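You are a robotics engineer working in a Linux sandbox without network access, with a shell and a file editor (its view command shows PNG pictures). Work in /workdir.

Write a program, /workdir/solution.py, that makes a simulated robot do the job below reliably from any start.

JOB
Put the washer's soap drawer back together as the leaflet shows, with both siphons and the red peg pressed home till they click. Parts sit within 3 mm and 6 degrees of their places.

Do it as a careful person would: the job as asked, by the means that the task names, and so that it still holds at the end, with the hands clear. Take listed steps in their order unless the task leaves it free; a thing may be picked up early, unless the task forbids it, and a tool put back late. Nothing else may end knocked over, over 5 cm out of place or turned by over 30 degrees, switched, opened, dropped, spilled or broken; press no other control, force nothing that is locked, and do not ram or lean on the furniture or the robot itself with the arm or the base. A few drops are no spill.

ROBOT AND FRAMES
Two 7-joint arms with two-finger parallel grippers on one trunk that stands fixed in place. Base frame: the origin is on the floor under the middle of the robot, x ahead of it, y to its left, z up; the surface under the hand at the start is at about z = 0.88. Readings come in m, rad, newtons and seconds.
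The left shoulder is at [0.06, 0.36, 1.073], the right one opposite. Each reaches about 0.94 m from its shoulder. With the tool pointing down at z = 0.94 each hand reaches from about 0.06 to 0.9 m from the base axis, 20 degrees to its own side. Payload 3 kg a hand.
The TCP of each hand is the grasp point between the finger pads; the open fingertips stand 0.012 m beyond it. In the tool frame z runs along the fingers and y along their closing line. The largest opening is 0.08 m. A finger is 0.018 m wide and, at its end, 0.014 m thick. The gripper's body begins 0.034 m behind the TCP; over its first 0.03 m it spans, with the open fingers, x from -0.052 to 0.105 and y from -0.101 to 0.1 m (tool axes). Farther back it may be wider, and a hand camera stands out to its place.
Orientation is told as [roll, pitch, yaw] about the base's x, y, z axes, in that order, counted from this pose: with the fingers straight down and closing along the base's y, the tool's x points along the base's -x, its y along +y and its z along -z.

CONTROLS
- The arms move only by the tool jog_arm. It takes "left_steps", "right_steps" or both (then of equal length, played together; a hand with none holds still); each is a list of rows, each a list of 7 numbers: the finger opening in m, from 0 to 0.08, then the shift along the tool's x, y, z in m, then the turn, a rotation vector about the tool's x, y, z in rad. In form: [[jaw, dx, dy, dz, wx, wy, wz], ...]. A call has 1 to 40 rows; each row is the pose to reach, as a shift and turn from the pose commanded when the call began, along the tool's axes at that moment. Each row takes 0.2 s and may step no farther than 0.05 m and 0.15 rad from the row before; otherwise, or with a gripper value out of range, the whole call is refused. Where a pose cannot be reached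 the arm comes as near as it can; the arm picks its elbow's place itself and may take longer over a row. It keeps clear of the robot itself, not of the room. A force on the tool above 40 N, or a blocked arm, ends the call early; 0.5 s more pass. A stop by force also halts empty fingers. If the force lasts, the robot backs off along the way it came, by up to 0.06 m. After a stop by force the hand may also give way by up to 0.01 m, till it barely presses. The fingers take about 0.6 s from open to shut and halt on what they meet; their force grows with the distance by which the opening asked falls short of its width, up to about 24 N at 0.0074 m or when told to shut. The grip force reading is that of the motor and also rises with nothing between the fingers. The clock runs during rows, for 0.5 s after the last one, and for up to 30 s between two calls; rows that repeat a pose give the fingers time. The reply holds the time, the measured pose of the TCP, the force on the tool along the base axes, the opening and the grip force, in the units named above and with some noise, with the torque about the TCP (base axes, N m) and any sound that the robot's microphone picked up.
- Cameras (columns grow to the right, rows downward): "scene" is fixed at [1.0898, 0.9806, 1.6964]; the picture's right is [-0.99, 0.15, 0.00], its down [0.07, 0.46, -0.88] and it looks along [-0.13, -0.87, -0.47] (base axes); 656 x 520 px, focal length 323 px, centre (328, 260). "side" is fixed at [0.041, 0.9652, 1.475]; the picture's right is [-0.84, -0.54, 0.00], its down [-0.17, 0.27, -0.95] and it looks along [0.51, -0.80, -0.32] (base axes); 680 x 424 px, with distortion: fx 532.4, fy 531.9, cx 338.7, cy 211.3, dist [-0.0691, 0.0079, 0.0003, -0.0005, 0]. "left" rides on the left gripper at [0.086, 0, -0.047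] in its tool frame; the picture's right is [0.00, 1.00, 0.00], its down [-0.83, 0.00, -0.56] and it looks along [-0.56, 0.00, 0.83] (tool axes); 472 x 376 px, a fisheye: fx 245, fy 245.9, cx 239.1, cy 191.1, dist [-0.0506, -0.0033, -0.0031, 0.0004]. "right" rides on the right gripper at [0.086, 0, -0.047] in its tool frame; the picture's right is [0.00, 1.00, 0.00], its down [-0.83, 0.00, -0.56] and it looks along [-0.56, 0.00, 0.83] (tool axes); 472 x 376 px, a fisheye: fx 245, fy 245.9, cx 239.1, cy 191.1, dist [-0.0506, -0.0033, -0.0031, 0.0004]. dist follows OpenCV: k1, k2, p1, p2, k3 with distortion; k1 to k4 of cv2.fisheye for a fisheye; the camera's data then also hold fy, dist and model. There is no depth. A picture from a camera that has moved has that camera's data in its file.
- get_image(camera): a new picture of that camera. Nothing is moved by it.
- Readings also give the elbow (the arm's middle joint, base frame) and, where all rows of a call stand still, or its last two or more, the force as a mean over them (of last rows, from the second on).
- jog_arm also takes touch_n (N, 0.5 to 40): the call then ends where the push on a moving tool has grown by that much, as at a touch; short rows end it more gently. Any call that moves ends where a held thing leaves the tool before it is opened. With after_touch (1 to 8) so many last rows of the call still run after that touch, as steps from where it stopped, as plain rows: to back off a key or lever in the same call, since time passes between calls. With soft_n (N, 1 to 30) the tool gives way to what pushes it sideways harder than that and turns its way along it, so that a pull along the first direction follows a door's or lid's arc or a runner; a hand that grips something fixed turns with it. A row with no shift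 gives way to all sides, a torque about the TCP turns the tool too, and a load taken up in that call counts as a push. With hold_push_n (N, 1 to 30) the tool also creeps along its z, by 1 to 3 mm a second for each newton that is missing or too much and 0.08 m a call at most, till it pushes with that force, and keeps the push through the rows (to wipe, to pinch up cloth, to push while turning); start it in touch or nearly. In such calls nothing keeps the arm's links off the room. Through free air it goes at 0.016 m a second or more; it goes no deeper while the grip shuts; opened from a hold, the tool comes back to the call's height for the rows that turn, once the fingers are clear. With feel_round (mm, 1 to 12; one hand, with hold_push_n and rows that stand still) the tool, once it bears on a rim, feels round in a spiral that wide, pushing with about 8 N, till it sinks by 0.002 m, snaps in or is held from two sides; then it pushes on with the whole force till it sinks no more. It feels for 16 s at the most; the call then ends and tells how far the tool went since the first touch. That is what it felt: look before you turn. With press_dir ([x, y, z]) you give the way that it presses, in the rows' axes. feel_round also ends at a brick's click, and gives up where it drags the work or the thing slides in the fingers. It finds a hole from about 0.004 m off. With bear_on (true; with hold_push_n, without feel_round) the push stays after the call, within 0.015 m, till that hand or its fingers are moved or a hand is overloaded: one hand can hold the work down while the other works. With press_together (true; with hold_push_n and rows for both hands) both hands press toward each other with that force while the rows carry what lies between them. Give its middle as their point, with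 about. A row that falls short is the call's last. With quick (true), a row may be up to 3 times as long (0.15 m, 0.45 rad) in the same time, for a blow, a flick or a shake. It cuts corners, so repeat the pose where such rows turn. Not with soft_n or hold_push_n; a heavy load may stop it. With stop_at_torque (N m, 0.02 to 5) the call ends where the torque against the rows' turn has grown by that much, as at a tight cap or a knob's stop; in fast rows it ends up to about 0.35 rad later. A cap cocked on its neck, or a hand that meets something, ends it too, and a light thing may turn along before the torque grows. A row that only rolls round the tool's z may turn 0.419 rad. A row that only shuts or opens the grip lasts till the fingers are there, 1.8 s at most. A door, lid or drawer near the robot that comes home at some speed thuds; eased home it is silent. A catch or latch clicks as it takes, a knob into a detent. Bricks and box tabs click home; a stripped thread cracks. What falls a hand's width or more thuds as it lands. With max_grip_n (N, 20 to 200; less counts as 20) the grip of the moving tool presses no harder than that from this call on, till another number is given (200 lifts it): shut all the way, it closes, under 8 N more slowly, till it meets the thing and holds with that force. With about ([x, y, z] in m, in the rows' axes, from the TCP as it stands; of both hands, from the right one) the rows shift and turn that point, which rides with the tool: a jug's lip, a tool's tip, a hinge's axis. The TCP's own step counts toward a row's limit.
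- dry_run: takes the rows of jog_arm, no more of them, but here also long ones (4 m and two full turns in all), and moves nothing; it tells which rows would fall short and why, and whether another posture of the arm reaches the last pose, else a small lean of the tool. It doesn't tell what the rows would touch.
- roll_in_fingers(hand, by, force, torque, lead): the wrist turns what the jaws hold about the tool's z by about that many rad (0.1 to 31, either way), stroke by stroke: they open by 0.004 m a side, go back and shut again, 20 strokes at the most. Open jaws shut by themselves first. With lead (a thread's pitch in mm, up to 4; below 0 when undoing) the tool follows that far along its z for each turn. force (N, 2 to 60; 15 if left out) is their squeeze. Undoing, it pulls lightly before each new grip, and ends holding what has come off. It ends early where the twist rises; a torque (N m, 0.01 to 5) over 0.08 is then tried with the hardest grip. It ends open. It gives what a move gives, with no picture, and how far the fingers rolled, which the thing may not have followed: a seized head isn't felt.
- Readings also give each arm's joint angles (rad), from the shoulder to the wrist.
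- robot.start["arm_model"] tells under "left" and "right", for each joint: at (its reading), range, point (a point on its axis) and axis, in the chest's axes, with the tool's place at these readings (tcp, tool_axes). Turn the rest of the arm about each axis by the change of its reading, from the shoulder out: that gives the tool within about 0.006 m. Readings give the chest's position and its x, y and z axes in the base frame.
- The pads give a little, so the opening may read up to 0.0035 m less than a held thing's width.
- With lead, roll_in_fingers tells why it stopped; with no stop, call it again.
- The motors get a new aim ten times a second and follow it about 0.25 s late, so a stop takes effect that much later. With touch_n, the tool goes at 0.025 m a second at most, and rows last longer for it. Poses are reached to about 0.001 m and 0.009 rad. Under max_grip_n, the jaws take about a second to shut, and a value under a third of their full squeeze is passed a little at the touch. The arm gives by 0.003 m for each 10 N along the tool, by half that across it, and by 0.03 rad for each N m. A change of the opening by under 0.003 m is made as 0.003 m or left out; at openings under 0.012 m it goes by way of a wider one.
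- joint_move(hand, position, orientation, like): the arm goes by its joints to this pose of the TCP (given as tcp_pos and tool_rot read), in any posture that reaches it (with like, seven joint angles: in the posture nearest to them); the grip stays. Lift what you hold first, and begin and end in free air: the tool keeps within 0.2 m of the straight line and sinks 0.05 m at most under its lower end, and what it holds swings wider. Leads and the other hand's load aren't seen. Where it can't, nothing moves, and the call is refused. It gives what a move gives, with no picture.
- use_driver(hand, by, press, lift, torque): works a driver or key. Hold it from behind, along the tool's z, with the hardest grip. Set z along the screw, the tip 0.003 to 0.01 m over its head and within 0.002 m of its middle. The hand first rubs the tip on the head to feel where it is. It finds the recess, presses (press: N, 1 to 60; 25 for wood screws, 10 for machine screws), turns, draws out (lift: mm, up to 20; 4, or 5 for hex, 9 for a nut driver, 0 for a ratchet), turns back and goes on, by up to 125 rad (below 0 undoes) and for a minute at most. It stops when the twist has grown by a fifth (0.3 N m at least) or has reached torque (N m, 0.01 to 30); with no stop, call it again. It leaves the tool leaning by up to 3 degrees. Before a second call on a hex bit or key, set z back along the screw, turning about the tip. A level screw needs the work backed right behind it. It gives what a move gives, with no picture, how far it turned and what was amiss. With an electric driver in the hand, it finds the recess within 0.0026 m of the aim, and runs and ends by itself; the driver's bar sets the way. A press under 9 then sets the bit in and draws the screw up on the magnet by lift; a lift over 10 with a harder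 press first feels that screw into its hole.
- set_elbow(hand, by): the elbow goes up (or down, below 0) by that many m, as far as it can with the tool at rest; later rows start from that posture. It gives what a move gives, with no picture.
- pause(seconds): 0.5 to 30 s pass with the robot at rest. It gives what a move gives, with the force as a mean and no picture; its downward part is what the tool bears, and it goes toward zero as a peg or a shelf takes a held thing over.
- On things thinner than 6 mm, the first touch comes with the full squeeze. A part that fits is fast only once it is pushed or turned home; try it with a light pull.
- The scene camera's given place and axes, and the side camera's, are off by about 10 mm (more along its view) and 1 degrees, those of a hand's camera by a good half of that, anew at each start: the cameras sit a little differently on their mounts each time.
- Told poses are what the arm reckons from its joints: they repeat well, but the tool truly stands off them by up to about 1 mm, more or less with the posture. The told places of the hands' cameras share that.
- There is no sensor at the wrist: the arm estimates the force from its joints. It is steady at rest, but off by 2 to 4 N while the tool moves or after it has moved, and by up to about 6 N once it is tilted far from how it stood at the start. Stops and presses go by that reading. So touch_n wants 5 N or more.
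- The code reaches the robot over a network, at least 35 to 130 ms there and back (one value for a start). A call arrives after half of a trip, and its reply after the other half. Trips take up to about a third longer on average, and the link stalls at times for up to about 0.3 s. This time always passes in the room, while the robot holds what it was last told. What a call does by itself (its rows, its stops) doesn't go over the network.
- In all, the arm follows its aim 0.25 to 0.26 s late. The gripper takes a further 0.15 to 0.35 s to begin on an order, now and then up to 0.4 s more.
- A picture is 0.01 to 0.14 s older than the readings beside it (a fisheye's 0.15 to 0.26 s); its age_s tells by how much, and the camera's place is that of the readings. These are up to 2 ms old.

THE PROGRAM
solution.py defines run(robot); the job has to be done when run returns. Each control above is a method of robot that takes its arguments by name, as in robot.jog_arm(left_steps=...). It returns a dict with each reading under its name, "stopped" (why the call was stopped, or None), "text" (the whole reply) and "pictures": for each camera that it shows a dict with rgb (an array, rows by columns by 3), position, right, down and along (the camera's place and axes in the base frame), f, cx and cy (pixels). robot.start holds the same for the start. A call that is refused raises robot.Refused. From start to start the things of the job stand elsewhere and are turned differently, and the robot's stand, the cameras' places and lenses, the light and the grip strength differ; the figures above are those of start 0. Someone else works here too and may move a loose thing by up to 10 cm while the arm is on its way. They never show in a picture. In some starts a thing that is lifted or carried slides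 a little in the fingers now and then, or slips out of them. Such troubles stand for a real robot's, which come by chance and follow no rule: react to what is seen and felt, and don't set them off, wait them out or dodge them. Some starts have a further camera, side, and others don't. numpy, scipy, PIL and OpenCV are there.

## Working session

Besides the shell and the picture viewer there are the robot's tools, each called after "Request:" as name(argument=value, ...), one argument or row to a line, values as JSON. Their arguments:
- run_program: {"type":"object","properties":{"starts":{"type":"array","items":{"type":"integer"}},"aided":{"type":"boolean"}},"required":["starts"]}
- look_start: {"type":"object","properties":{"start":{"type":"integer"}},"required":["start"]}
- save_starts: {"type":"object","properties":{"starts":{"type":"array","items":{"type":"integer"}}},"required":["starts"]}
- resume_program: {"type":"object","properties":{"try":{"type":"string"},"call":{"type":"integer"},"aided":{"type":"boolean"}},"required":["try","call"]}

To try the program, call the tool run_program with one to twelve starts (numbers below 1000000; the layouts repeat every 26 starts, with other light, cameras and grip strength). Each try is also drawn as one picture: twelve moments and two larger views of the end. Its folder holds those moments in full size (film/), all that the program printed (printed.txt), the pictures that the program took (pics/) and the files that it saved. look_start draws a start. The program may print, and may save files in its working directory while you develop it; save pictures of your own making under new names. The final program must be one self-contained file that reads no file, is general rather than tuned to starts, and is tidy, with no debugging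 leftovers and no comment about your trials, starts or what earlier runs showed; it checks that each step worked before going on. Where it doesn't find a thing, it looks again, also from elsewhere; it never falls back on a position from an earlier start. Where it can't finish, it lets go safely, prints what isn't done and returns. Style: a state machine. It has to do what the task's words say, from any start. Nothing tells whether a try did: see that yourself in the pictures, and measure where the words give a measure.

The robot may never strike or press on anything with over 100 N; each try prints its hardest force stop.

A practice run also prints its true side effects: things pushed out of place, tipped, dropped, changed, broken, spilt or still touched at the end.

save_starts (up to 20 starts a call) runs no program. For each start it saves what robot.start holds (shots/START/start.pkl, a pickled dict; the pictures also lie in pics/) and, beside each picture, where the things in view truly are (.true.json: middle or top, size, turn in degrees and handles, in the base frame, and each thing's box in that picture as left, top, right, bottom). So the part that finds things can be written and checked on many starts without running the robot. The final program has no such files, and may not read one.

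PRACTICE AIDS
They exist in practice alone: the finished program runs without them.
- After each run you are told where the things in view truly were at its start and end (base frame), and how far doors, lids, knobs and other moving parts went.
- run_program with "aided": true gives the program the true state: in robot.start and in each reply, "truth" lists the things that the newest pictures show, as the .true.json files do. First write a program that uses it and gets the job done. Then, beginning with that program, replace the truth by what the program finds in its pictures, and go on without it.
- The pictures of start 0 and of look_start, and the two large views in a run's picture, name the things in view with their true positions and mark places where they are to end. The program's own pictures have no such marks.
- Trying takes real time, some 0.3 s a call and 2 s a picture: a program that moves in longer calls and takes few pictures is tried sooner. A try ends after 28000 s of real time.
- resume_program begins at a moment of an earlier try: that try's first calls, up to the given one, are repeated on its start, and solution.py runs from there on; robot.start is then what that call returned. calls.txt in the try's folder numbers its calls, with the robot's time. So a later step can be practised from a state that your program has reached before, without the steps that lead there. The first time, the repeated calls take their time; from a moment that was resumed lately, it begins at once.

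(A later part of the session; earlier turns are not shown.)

Request:
run_program(
  starts=[100,101,102,103,104,105,106,107],
  aided=false,
)

```text
start 100: the program ran to its end; ended at 1457 s after 836 calls; force stops 0; side effects: none; picture: runs/023_start100/film.png
truly, at the start (base frame, m): divider middle [0.605, 0.26, 0.919], turned -90.0 degrees; divider middle [0.605, 0.2, 0.919], turned -90.0 degrees; liquid gate middle [0.685, 0.26, 0.919], turned -90.0 degrees; fluff sieve middle [0.685, 0.2, 0.919], turned -90.0 degrees; softener cover middle [0.682, -0.185, 0.902], turned 78.0 degrees; measuring beaker middle [0.743, -0.296, 0.916], turned 119.0 degrees; drawer front middle [0.67, -0.313, 0.92], turned 0.0 degrees; softener siphon middle [0.613, 0.287, 0.898], turned -93.0 degrees; bleach siphon middle [0.557, -0.025, 0.898], turned -36.0 degrees; release peg middle [0.77, 0.09, 0.906], turned -90.0 degrees; crank washer crank middle [0.6, -0.36, 1.099], turned to -0.0 degrees (shut 0.0, open 360.0); wringer top roller middle [0.68, 0.52, 1.079], turned to -0.0 degrees (shut 0.0, open 360.0); crank washer middle [0.6, -0.573, 1.0], turned 90.0 degrees; dispenser body middle [0.655, 0.008, 0.912], turned -90.0 degrees; wringer crank middle [0.696, 0.52, 1.025], turned to 0.0 degrees (shut 0.0, open 360.0); scrubbing brush middle [0.9, -0.3, 0.9], turned -165.0 degrees
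truly, at the end (base frame, m): divider middle [0.625, 0.001, 0.923], turned -90.0 degrees; divider middle [0.687, -0.04, 0.923], turned -90.0 degrees; liquid gate middle [0.685, 0.021, 0.923], turned -89.0 degrees; fluff sieve middle [0.685, 0.08, 0.923], turned -90.0 degrees; softener cover middle [0.624, 0.079, 0.94], turned -90.0 degrees; measuring beaker middle [0.687, -0.078, 0.92], turned 115.0 degrees; drawer front middle [0.656, -0.127, 0.921], turned -90.0 degrees; softener siphon middle [0.624, 0.075, 0.913], turned 117.0 degrees; bleach siphon middle [0.624, -0.06, 0.913], turned 148.0 degrees; release peg middle [0.655, 0.125, 0.924], turned -168.0 degrees; crank washer crank middle [0.6, -0.36, 1.099], turned to -0.0 degrees (shut 0.0, open 360.0); wringer top roller middle [0.68, 0.52, 1.079], turned to -0.0 degrees (shut 0.0, open 360.0); wringer crank middle [0.696, 0.52, 1.025], turned to 0.0 degrees (shut 0.0, open 360.0); crank washer middle [0.6, -0.573, 1.0], turned 90.0 degrees; crank washer paddle middle [0.6, -0.58, 0.932], turned to -0.0 degrees (shut 0.0, open 360.0)
truly, parts that move: crank washer crank turns from 0 (shut) to 360 (open) degrees: -0 at the start, -0 to -0 on the way, -0 at the end; wringer top roller turns from 0 (shut) to 360 (open) degrees: -0 at the start, -0 to -0 on the way, -0 at the end; wringer crank turns from 0 (shut) to 360 (open) degrees: 0 at the start, 0 to 0 on the way, 0 at the end; crank washer paddle turns from 0 (shut) to 360 (open) degrees: -0 at the start, -0 to -0 on the way, -0 at the end
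release peg: it does not lie as it seemed to
The drawer is together.

start 101: the program ran to its end; ended at 1609 s after 931 calls; force stops 0; side effects: none; picture: runs/023_start101/film.png
truly, at the start (base frame, m): divider middle [0.655, 0.31, 0.919], turned -90.0 degrees; divider middle [0.655, 0.25, 0.919], turned -90.0 degrees; liquid gate middle [0.735, 0.31, 0.919], turned -90.0 degrees; fluff sieve middle [0.735, 0.25, 0.919], turned -90.0 degrees; softener cover middle [0.835, -0.127, 0.902], turned 115.0 degrees; measuring beaker middle [0.694, -0.141, 0.916], turned -115.0 degrees; drawer front middle [0.785, -0.203, 0.921], turned -90.0 degrees; softener siphon middle [0.73, 0.278, 0.898], turned 173.0 degrees; bleach siphon middle [0.752, 0.348, 0.898], turned 104.0 degrees; release peg middle [0.82, 0.14, 0.906], turned -90.0 degrees; crank washer crank middle [0.65, -0.31, 1.099], turned to -0.0 degrees (shut 0.0, open 360.0); wringer top roller middle [0.73, 0.57, 1.079], turned to -0.0 degrees (shut 0.0, open 360.0); wringer crank middle [0.746, 0.57, 1.025], turned to 0.0 degrees (shut 0.0, open 360.0); dispenser body middle [0.705, 0.058, 0.912], turned -90.0 degrees; crank washer middle [0.65, -0.523, 1.0], turned 90.0 degrees; drawer board middle [0.73, 0.05, 0.891], turned -90.0 degrees
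truly, at the end (base frame, m): divider middle [0.737, 0.008, 0.923], turned -90.0 degrees; divider middle [0.675, 0.048, 0.923], turned -90.0 degrees; liquid gate middle [0.737, 0.069, 0.923], turned -90.0 degrees; fluff sieve middle [0.737, 0.128, 0.923], turned -90.0 degrees; softener cover middle [0.675, 0.125, 0.94], turned -90.0 degrees; measuring beaker middle [0.737, -0.029, 0.92], turned -90.0 degrees; drawer front middle [0.706, -0.078, 0.921], turned -90.0 degrees; softener siphon middle [0.675, 0.123, 0.913], turned 133.0 degrees; bleach siphon middle [0.675, -0.012, 0.913], turned 49.0 degrees; release peg middle [0.706, 0.173, 0.925], turned -131.0 degrees; crank washer crank middle [0.65, -0.31, 1.099], turned to -0.0 degrees (shut 0.0, open 360.0); wringer top roller middle [0.73, 0.57, 1.079], turned to -0.0 degrees (shut 0.0, open 360.0); crank washer middle [0.65, -0.523, 1.0], turned 90.0 degrees
truly, parts that move: crank washer crank turns from 0 (shut) to 360 (open) degrees: -0 at the start, -0 to -0 on the way, -0 at the end; wringer top roller turns from 0 (shut) to 360 (open) degrees: -0 at the start, -0 to -0 on the way, -0 at the end; wringer crank turns from 0 (shut) to 360 (open) degrees: 0 at the start, 0 to 0 on the way, 0 at the end; crank washer paddle turns from 0 (shut) to 360 (open) degrees: -0 at the start, -0 to -0 on the way, -0 at the end
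softener cover: the right arm did not get through: stopped (right hand): the held thing left the tool; the commanded pose is now the measured one
The drawer is together.

start 102: the program ran to its end; ended at 1574 s after 892 calls; force stops 0; side effects: none; picture: runs/023_start102/film.png
truly, at the start (base frame, m): divider middle [0.655, 0.16, 0.919], turned -90.0 degrees; divider middle [0.655, 0.1, 0.919], turned -90.0 degrees; liquid gate middle [0.735, 0.16, 0.919], turned -90.0 degrees; fluff sieve middle [0.735, 0.1, 0.919], turned -90.0 degrees; softener cover middle [0.815, -0.205, 0.902], turned -90.0 degrees; measuring beaker middle [0.82, -0.398, 0.916], turned -133.0 degrees; drawer front middle [0.769, -0.286, 0.921], turned 72.0 degrees; softener siphon middle [0.714, 0.189, 0.898], turned -154.0 degrees; bleach siphon middle [0.548, -0.085, 0.889], turned -4.0 degrees; release peg middle [0.82, -0.01, 0.906], turned -90.0 degrees; crank washer crank middle [0.65, -0.46, 1.099], turned to -0.0 degrees (shut 0.0, open 360.0); wringer top roller middle [0.73, 0.42, 1.079], turned to -0.0 degrees (shut 0.0, open 360.0); wringer crank middle [0.746, 0.42, 1.025], turned to 0.0 degrees (shut 0.0, open 360.0); dispenser body middle [0.705, -0.092, 0.912], turned -90.0 degrees; drawer board middle [0.73, -0.1, 0.891], turned -90.0 degrees
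truly, at the end (base frame, m): divider middle [0.675, -0.101, 0.923], turned -90.0 degrees; divider middle [0.736, -0.14, 0.923], turned -90.0 degrees; liquid gate middle [0.736, -0.081, 0.923], turned 90.0 degrees; fluff sieve middle [0.736, -0.021, 0.923], turned 90.0 degrees; softener cover middle [0.674, -0.023, 0.94], turned -90.0 degrees; measuring beaker middle [0.737, -0.178, 0.92], turned -147.0 degrees; drawer front middle [0.706, -0.227, 0.921], turned -90.0 degrees; softener siphon middle [0.674, -0.025, 0.913], turned 23.0 degrees; bleach siphon middle [0.674, -0.16, 0.913], turned -40.0 degrees; release peg middle [0.705, 0.025, 0.924], turned -6.0 degrees; crank washer crank middle [0.65, -0.46, 1.099], turned to -0.0 degrees (shut 0.0, open 360.0); wringer top roller middle [0.73, 0.42, 1.079], turned to -0.0 degrees (shut 0.0, open 360.0); wringer crank middle [0.746, 0.42, 1.025], turned to 0.0 degrees (shut 0.0, open 360.0)
truly, parts that move: crank washer crank turns from 0 (shut) to 360 (open) degrees: -0 at the start, -0 to -0 on the way, -0 at the end; wringer top roller turns from 0 (shut) to 360 (open) degrees: -0 at the start, -0 to -0 on the way, -0 at the end; wringer crank turns from 0 (shut) to 360 (open) degrees: 0 at the start, 0 to 0 on the way, 0 at the end
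The drawer is together.

start 103: the program ran to its end; ended at 1448 s after 828 calls; force stops 0; side effects: none; picture: runs/023_start103/film.png
truly, at the start (base frame, m): divider middle [0.655, 0.26, 0.919], turned -90.0 degrees; divider middle [0.655, 0.2, 0.919], turned -90.0 degrees; liquid gate middle [0.735, 0.26, 0.919], turned -90.0 degrees; fluff sieve middle [0.735, 0.2, 0.919], turned -90.0 degrees; softener cover middle [0.831, -0.18, 0.902], turned 147.0 degrees; measuring beaker middle [0.824, -0.098, 0.916], turned -18.0 degrees; drawer front middle [0.785, -0.253, 0.921], turned -90.0 degrees; softener siphon middle [0.703, 0.167, 0.898], turned -58.0 degrees; bleach siphon middle [0.712, 0.305, 0.896], turned 124.0 degrees; release peg middle [0.82, 0.09, 0.906], turned -90.0 degrees; crank washer crank middle [0.65, -0.36, 1.099], turned to -0.0 degrees (shut 0.0, open 360.0); wringer top roller middle [0.73, 0.52, 1.079], turned to -0.0 degrees (shut 0.0, open 360.0); wringer crank middle [0.746, 0.52, 1.025], turned to 0.0 degrees (shut 0.0, open 360.0); dispenser body middle [0.705, 0.008, 0.912], turned -90.0 degrees; drawer board middle [0.73, 0.0, 0.891], turned -90.0 degrees
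truly, at the end (base frame, m): divider middle [0.675, -0.001, 0.923], turned -90.0 degrees; divider middle [0.737, -0.041, 0.923], turned -90.0 degrees; liquid gate middle [0.737, 0.019, 0.923], turned -90.0 degrees; fluff sieve middle [0.736, 0.079, 0.923], turned 90.0 degrees; softener cover middle [0.675, 0.077, 0.94], turned 90.0 degrees; measuring beaker middle [0.737, -0.079, 0.92], turned -107.0 degrees; drawer front middle [0.705, -0.128, 0.921], turned -90.0 degrees; softener siphon middle [0.675, 0.074, 0.913], turned 2.0 degrees; bleach siphon middle [0.674, -0.061, 0.913], turned -95.0 degrees; release peg middle [0.706, 0.124, 0.925], turned 150.0 degrees; crank washer crank middle [0.65, -0.36, 1.099], turned to -0.0 degrees (shut 0.0, open 360.0); wringer top roller middle [0.73, 0.52, 1.079], turned to -0.0 degrees (shut 0.0, open 360.0); wringer crank middle [0.746, 0.52, 1.025], turned to 0.0 degrees (shut 0.0, open 360.0)
truly, parts that move: crank washer crank turns from 0 (shut) to 360 (open) degrees: -0 at the start, -0 to -0 on the way, -0 at the end; wringer top roller turns from 0 (shut) to 360 (open) degrees: -0 at the start, -0 to -0 on the way, -0 at the end; wringer crank turns from 0 (shut) to 360 (open) degrees: 0 at the start, 0 to 0 on the way, 0 at the end
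The drawer is together.

start 104: the program ran to its end; ended at 1551 s after 882 calls; force stops 0; side effects: none; picture: runs/023_start104/film.png
truly, at the start (base frame, m): divider middle [0.605, 0.26, 0.919], turned -90.0 degrees; divider middle [0.605, 0.2, 0.919], turned -90.0 degrees; liquid gate middle [0.685, 0.26, 0.919], turned -90.0 degrees; fluff sieve middle [0.685, 0.2, 0.919], turned -90.0 degrees; softener cover middle [0.765, -0.105, 0.902], turned -90.0 degrees; measuring beaker middle [0.731, -0.186, 0.916], turned -109.0 degrees; drawer front middle [0.735, -0.253, 0.921], turned -90.0 degrees; softener siphon middle [0.763, -0.013, 0.898], turned -47.0 degrees; bleach siphon middle [0.646, 0.228, 0.898], turned 25.0 degrees; release peg middle [0.77, 0.09, 0.906], turned -90.0 degrees; crank washer crank middle [0.6, -0.36, 1.099], turned to -0.0 degrees (shut 0.0, open 360.0); wringer top roller middle [0.68, 0.52, 1.079], turned to -0.0 degrees (shut 0.0, open 360.0); wringer crank middle [0.696, 0.52, 1.025], turned to 0.0 degrees (shut 0.0, open 360.0); dispenser body middle [0.655, 0.008, 0.912], turned -90.0 degrees; drawer board middle [0.68, 0.0, 0.891], turned -90.0 degrees; drawer leaflet middle [0.938, -0.022, 1.023], turned -93.0 degrees
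truly, at the end (base frame, m): divider middle [0.687, -0.04, 0.923], turned -90.0 degrees; divider middle [0.625, 0.0, 0.923], turned -90.0 degrees; liquid gate middle [0.687, 0.02, 0.923], turned -90.0 degrees; fluff sieve middle [0.687, 0.08, 0.923], turned 90.0 degrees; softener cover middle [0.625, 0.078, 0.94], turned -90.0 degrees; measuring beaker middle [0.687, -0.078, 0.92], turned -89.0 degrees; drawer front middle [0.655, -0.127, 0.921], turned -90.0 degrees; softener siphon middle [0.625, 0.075, 0.913], turned -17.0 degrees; bleach siphon middle [0.625, -0.06, 0.913], turned -175.0 degrees; release peg middle [0.656, 0.125, 0.924], turned -175.0 degrees; crank washer crank middle [0.6, -0.36, 1.099], turned to -0.0 degrees (shut 0.0, open 360.0); wringer top roller middle [0.68, 0.52, 1.079], turned to -0.0 degrees (shut 0.0, open 360.0); wringer crank middle [0.696, 0.52, 1.025], turned to 0.0 degrees (shut 0.0, open 360.0); crank washer middle [0.6, -0.573, 1.0], turned 90.0 degrees; crank washer paddle middle [0.6, -0.58, 0.932], turned to -0.0 degrees (shut 0.0, open 360.0)
truly, parts that move: crank washer crank turns from 0 (shut) to 360 (open) degrees: -0 at the start, -0 to -0 on the way, -0 at the end; wringer top roller turns from 0 (shut) to 360 (open) degrees: -0 at the start, -0 to -0 on the way, -0 at the end; wringer crank turns from 0 (shut) to 360 (open) degrees: 0 at the start, 0 to 0 on the way, 0 at the end; crank washer paddle turns from 0 (shut) to 360 (open) degrees: -0 at the start, -0 to -0 on the way, -0 at the end
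The drawer is together.

start 105: the program ran to its end; ended at 1462 s after 822 calls; force stops 0; side effects: none; picture: runs/023_start105/film.png
truly, at the start (base frame, m): divider middle [0.605, 0.21, 0.919], turned -90.0 degrees; divider middle [0.605, 0.15, 0.919], turned -90.0 degrees; liquid gate middle [0.685, 0.21, 0.919], turned -90.0 degrees; fluff sieve middle [0.685, 0.15, 0.919], turned -90.0 degrees; softener cover middle [0.765, -0.155, 0.902], turned -90.0 degrees; measuring beaker middle [0.659, -0.31, 0.916], turned -46.0 degrees; drawer front middle [0.746, -0.231, 0.921], turned 77.0 degrees; softener siphon middle [0.688, 0.295, 0.889], turned -46.0 degrees; bleach siphon middle [0.662, 0.124, 0.898], turned -124.0 degrees; release peg middle [0.77, 0.04, 0.906], turned -90.0 degrees; crank washer crank middle [0.6, -0.41, 1.099], turned to -0.0 degrees (shut 0.0, open 360.0); wringer top roller middle [0.68, 0.47, 1.079], turned to -0.0 degrees (shut 0.0, open 360.0); wringer crank middle [0.696, 0.47, 1.025], turned to 0.0 degrees (shut 0.0, open 360.0); dispenser body middle [0.655, -0.042, 0.912], turned -90.0 degrees; drawer board middle [0.68, -0.05, 0.891], turned -90.0 degrees
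truly, at the end (base frame, m): divider middle [0.687, -0.09, 0.923], turned -90.0 degrees; divider middle [0.624, -0.05, 0.923], turned -90.0 degrees; liquid gate middle [0.687, -0.03, 0.923], turned -90.0 degrees; fluff sieve middle [0.686, 0.03, 0.923], turned 90.0 degrees; softener cover middle [0.624, 0.027, 0.94], turned -90.0 degrees; measuring beaker middle [0.686, -0.128, 0.92], turned -77.0 degrees; drawer front middle [0.656, -0.177, 0.921], turned -90.0 degrees; softener siphon middle [0.625, 0.025, 0.913], turned 86.0 degrees; bleach siphon middle [0.625, -0.11, 0.913], turned -174.0 degrees; release peg middle [0.656, 0.075, 0.925], turned -179.0 degrees; crank washer crank middle [0.6, -0.41, 1.099], turned to -0.0 degrees (shut 0.0, open 360.0); wringer top roller middle [0.68, 0.47, 1.079], turned to -0.0 degrees (shut 0.0, open 360.0); wringer crank middle [0.696, 0.47, 1.025], turned to 0.0 degrees (shut 0.0, open 360.0)
truly, parts that move: crank washer crank turns from 0 (shut) to 360 (open) degrees: -0 at the start, -0 to -0 on the way, -0 at the end; wringer top roller turns from 0 (shut) to 360 (open) degrees: -0 at the start, -0 to -0 on the way, -0 at the end; wringer crank turns from 0 (shut) to 360 (open) degrees: 0 at the start, 0 to 0 on the way, 0 at the end; island cupboard drawer slides from 0 (shut) to 420 (open) mm: 0 at the start, 0 to 0 on the way, 0 at the end
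The drawer is together.

start 106: the program ran to its end; ended at 1438 s after 811 calls; force stops 0; side effects: none; picture: runs/023_start106/film.png
truly, at the start (base frame, m): divider middle [0.605, 0.26, 0.919], turned -90.0 degrees; divider middle [0.605, 0.2, 0.919], turned -90.0 degrees; liquid gate middle [0.685, 0.26, 0.919], turned -90.0 degrees; fluff sieve middle [0.685, 0.2, 0.919], turned -90.0 degrees; softener cover middle [0.765, -0.105, 0.902], turned -90.0 degrees; measuring beaker middle [0.732, -0.199, 0.916], turned 178.0 degrees; drawer front middle [0.735, -0.253, 0.921], turned -90.0 degrees; softener siphon middle [0.537, 0.033, 0.895], turned -168.0 degrees; bleach siphon middle [0.765, -0.012, 0.898], turned 65.0 degrees; release peg middle [0.77, 0.09, 0.906], turned -90.0 degrees; crank washer crank middle [0.6, -0.36, 1.099], turned to -0.0 degrees (shut 0.0, open 360.0); wringer top roller middle [0.68, 0.52, 1.079], turned to -0.0 degrees (shut 0.0, open 360.0); wringer crank middle [0.696, 0.52, 1.025], turned to 0.0 degrees (shut 0.0, open 360.0); dispenser body middle [0.655, 0.008, 0.912], turned -90.0 degrees; crank washer middle [0.6, -0.573, 1.0], turned 90.0 degrees; drawer board middle [0.68, 0.0, 0.891], turned -90.0 degrees
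truly, at the end (base frame, m): divider middle [0.685, -0.041, 0.923], turned 90.0 degrees; divider middle [0.624, -0.001, 0.923], turned -90.0 degrees; liquid gate middle [0.686, 0.019, 0.923], turned -90.0 degrees; fluff sieve middle [0.686, 0.08, 0.923], turned -90.0 degrees; softener cover middle [0.624, 0.078, 0.94], turned -90.0 degrees; measuring beaker middle [0.686, -0.078, 0.92], turned 2.0 degrees; drawer front middle [0.656, -0.128, 0.921], turned -90.0 degrees; softener siphon middle [0.624, 0.075, 0.913], turned 110.0 degrees; bleach siphon middle [0.624, -0.06, 0.913], turned -148.0 degrees; release peg middle [0.655, 0.125, 0.925], turned 154.0 degrees; crank washer crank middle [0.6, -0.36, 1.099], turned to -0.0 degrees (shut 0.0, open 360.0); wringer top roller middle [0.68, 0.52, 1.079], turned to -0.0 degrees (shut 0.0, open 360.0); wringer crank middle [0.696, 0.52, 1.025], turned to 0.0 degrees (shut 0.0, open 360.0); crank washer middle [0.6, -0.573, 1.0], turned 90.0 degrees; crank washer paddle middle [0.6, -0.58, 0.932], turned to -0.0 degrees (shut 0.0, open 360.0)
truly, parts that move: crank washer crank turns from 0 (shut) to 360 (open) degrees: -0 at the start, -0 to -0 on the way, -0 at the end; wringer top roller turns from 0 (shut) to 360 (open) degrees: -0 at the start, -0 to -0 on the way, -0 at the end; wringer crank turns from 0 (shut) to 360 (open) degrees: 0 at the start, 0 to 0 on the way, 0 at the end; crank washer paddle turns from 0 (shut) to 360 (open) degrees: -0 at the start, -0 to -0 on the way, -0 at the end
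The drawer is together.

start 107: the program ran to its end; ended at 1712 s after 946 calls; force stops 0; side effects: none; picture: runs/023_start107/film.png
truly, at the start (base frame, m): divider middle [0.605, 0.26, 0.919], turned -90.0 degrees; divider middle [0.605, 0.2, 0.919], turned -90.0 degrees; liquid gate middle [0.685, 0.26, 0.919], turned -90.0 degrees; fluff sieve middle [0.685, 0.2, 0.919], turned -90.0 degrees; softener cover middle [0.719, -0.179, 0.902], turned 125.0 degrees; measuring beaker middle [0.639, -0.183, 0.916], turned 6.0 degrees; drawer front middle [0.668, -0.345, 0.893], turned -109.0 degrees; softener siphon middle [0.727, 0.348, 0.889], turned 140.0 degrees; bleach siphon middle [0.787, -0.122, 0.898], turned -112.0 degrees; release peg middle [0.77, 0.09, 0.906], turned -90.0 degrees; crank washer crank middle [0.6, -0.36, 1.099], turned to -0.0 degrees (shut 0.0, open 360.0); wringer top roller middle [0.68, 0.52, 1.079], turned to -0.0 degrees (shut 0.0, open 360.0); dispenser body middle [0.655, 0.008, 0.912], turned -90.0 degrees; wringer crank middle [0.695, 0.52, 1.025], turned to 0.0 degrees (shut 0.0, open 360.0); drawer board middle [0.68, 0.0, 0.891], turned -90.0 degrees; scrubbing brush middle [0.9, -0.3, 0.9], turned -165.0 degrees
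truly, at the end (base frame, m): divider middle [0.686, -0.04, 0.923], turned -89.0 degrees; divider middle [0.625, 0.0, 0.923], turned -89.0 degrees; liquid gate middle [0.686, 0.02, 0.923], turned -89.0 degrees; fluff sieve middle [0.686, 0.08, 0.923], turned -90.0 degrees; softener cover middle [0.624, 0.078, 0.94], turned 90.0 degrees; measuring beaker middle [0.687, -0.078, 0.92], turned 42.0 degrees; drawer front middle [0.656, -0.127, 0.921], turned -90.0 degrees; softener siphon middle [0.624, 0.075, 0.913], turned -70.0 degrees; bleach siphon middle [0.625, -0.06, 0.913], turned 22.0 degrees; release peg middle [0.655, 0.125, 0.924], turned -146.0 degrees; crank washer crank middle [0.6, -0.36, 1.099], turned to -0.0 degrees (shut 0.0, open 360.0); wringer top roller middle [0.68, 0.52, 1.079], turned to -0.0 degrees (shut 0.0, open 360.0); wringer crank middle [0.695, 0.52, 1.025], turned to 0.0 degrees (shut 0.0, open 360.0); crank washer middle [0.6, -0.572, 1.0], turned 90.0 degrees; crank washer paddle middle [0.6, -0.58, 0.932], turned to -0.0 degrees (shut 0.0, open 360.0)
truly, parts that move: crank washer crank turns from 0 (shut) to 360 (open) degrees: -0 at the start, -0 to -0 on the way, -0 at the end; wringer top roller turns from 0 (shut) to 360 (open) degrees: -0 at the start, -0 to -0 on the way, -0 at the end; wringer crank turns from 0 (shut) to 360 (open) degrees: 0 at the start, 0 to 0 on the way, 0 at the end; crank washer paddle turns from 0 (shut) to 360 (open) degrees: -0 at the start, -0 to -0 on the way, -0 at the end; island cupboard drawer slides from 0 (shut) to 420 (open) mm: 0 at the start, 0 to 0 on the way, 0 at the end
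The drawer is together.
```

```bash
cd /workdir && md5sum solution.py && ls runs | tail -12 && for s in 100 101 102 103 104 105 106 107; do echo "== $s"; cat runs/023_start$s/printed.txt | tail -5; grep -ciE "snap|click" runs/023_start$s/calls.txt; done; head -c 1200 runs/023_start101/calls.txt; ls runs/023_start101
```

```text
988da1923909e0fa4820eb6d443aad9b  solution.py
022_start90
022_start93
022_start94
022_start99
023_start100
023_start101
023_start102
023_start103
023_start104
023_start105
023_start106
023_start107
== 100
release peg: it does not lie as it seemed to
The drawer is together.
0
== 101
softener cover: the right arm did not get through: stopped (right hand): the held thing left the tool; the commanded pose is now the measured one
The drawer is together.
0
== 102
The drawer is together.
0
== 103
The drawer is together.
0
== 104
The drawer is together.
0
== 105
The drawer is together.
0
== 106
The drawer is together.
0
== 107
The drawer is together.
0
1 2.7 s jog_arm
2 3.6 s jog_arm
3 5.2 s joint_move
4 6.4 s joint_move
5 7.4 s pause
6 7.5 s get_image
7 9.1 s joint_move
8 10.6 s joint_move
9 11.7 s pause
10 11.7 s get_image
11 21.2 s joint_move
12 24.0 s joint_move
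13 26.0 s joint_move
14 27.0 s pause
15 27.1 s get_image
16 30.5 s joint_move
17 33.1 s joint_move
18 34.1 s pause
19 34.2 s get_image
20 37.0 s joint_move
21 38.0 s pause
22 38.0 s get_image
23 41.1 s joint_move
24 43.5 s joint_move
25 44.5 s pause
26 44.6 s get_image
27 49.0 s joint_move
28 52.8 s joint_move
29 53.9 s pause
30 53.9 s get_image
31 56.0 s joint_move
32 58.1 s joint_move
33 60.3 s joint_move
34 62.0 s joint_move
35 63.0 s pause
36 63.1 s get_image
37 65.9 s joint_move
38 66.9 s pause
39 67.0 s get_image
40 70.0 s joint_move
41 72.5 s joint_move
42 73.5 s pause
43 73.5 s get_image
44 75.7 s joint_move
45 76.8 s pause
46 76.8 s get_image
47 79.7 s joint_move
48 80.7 s pause
49 80.8 s get_image
50 86.3 s joint_move
51 89.2 s joint_move
52 92.0 s joint_move
53 93.5 s joint_move
54 94.5 s pause
55 94.6 s get_image
56 98.5 s joint_move
57 101.2 s joint_move
58 102.2 s pause
59 102.3 s get_image
60 104.4 s joint_move
61 105.5 s pause
62 105.5 s get_image
63 1calls.txt
film
film.png
pics
printed.txt
solution.py
```

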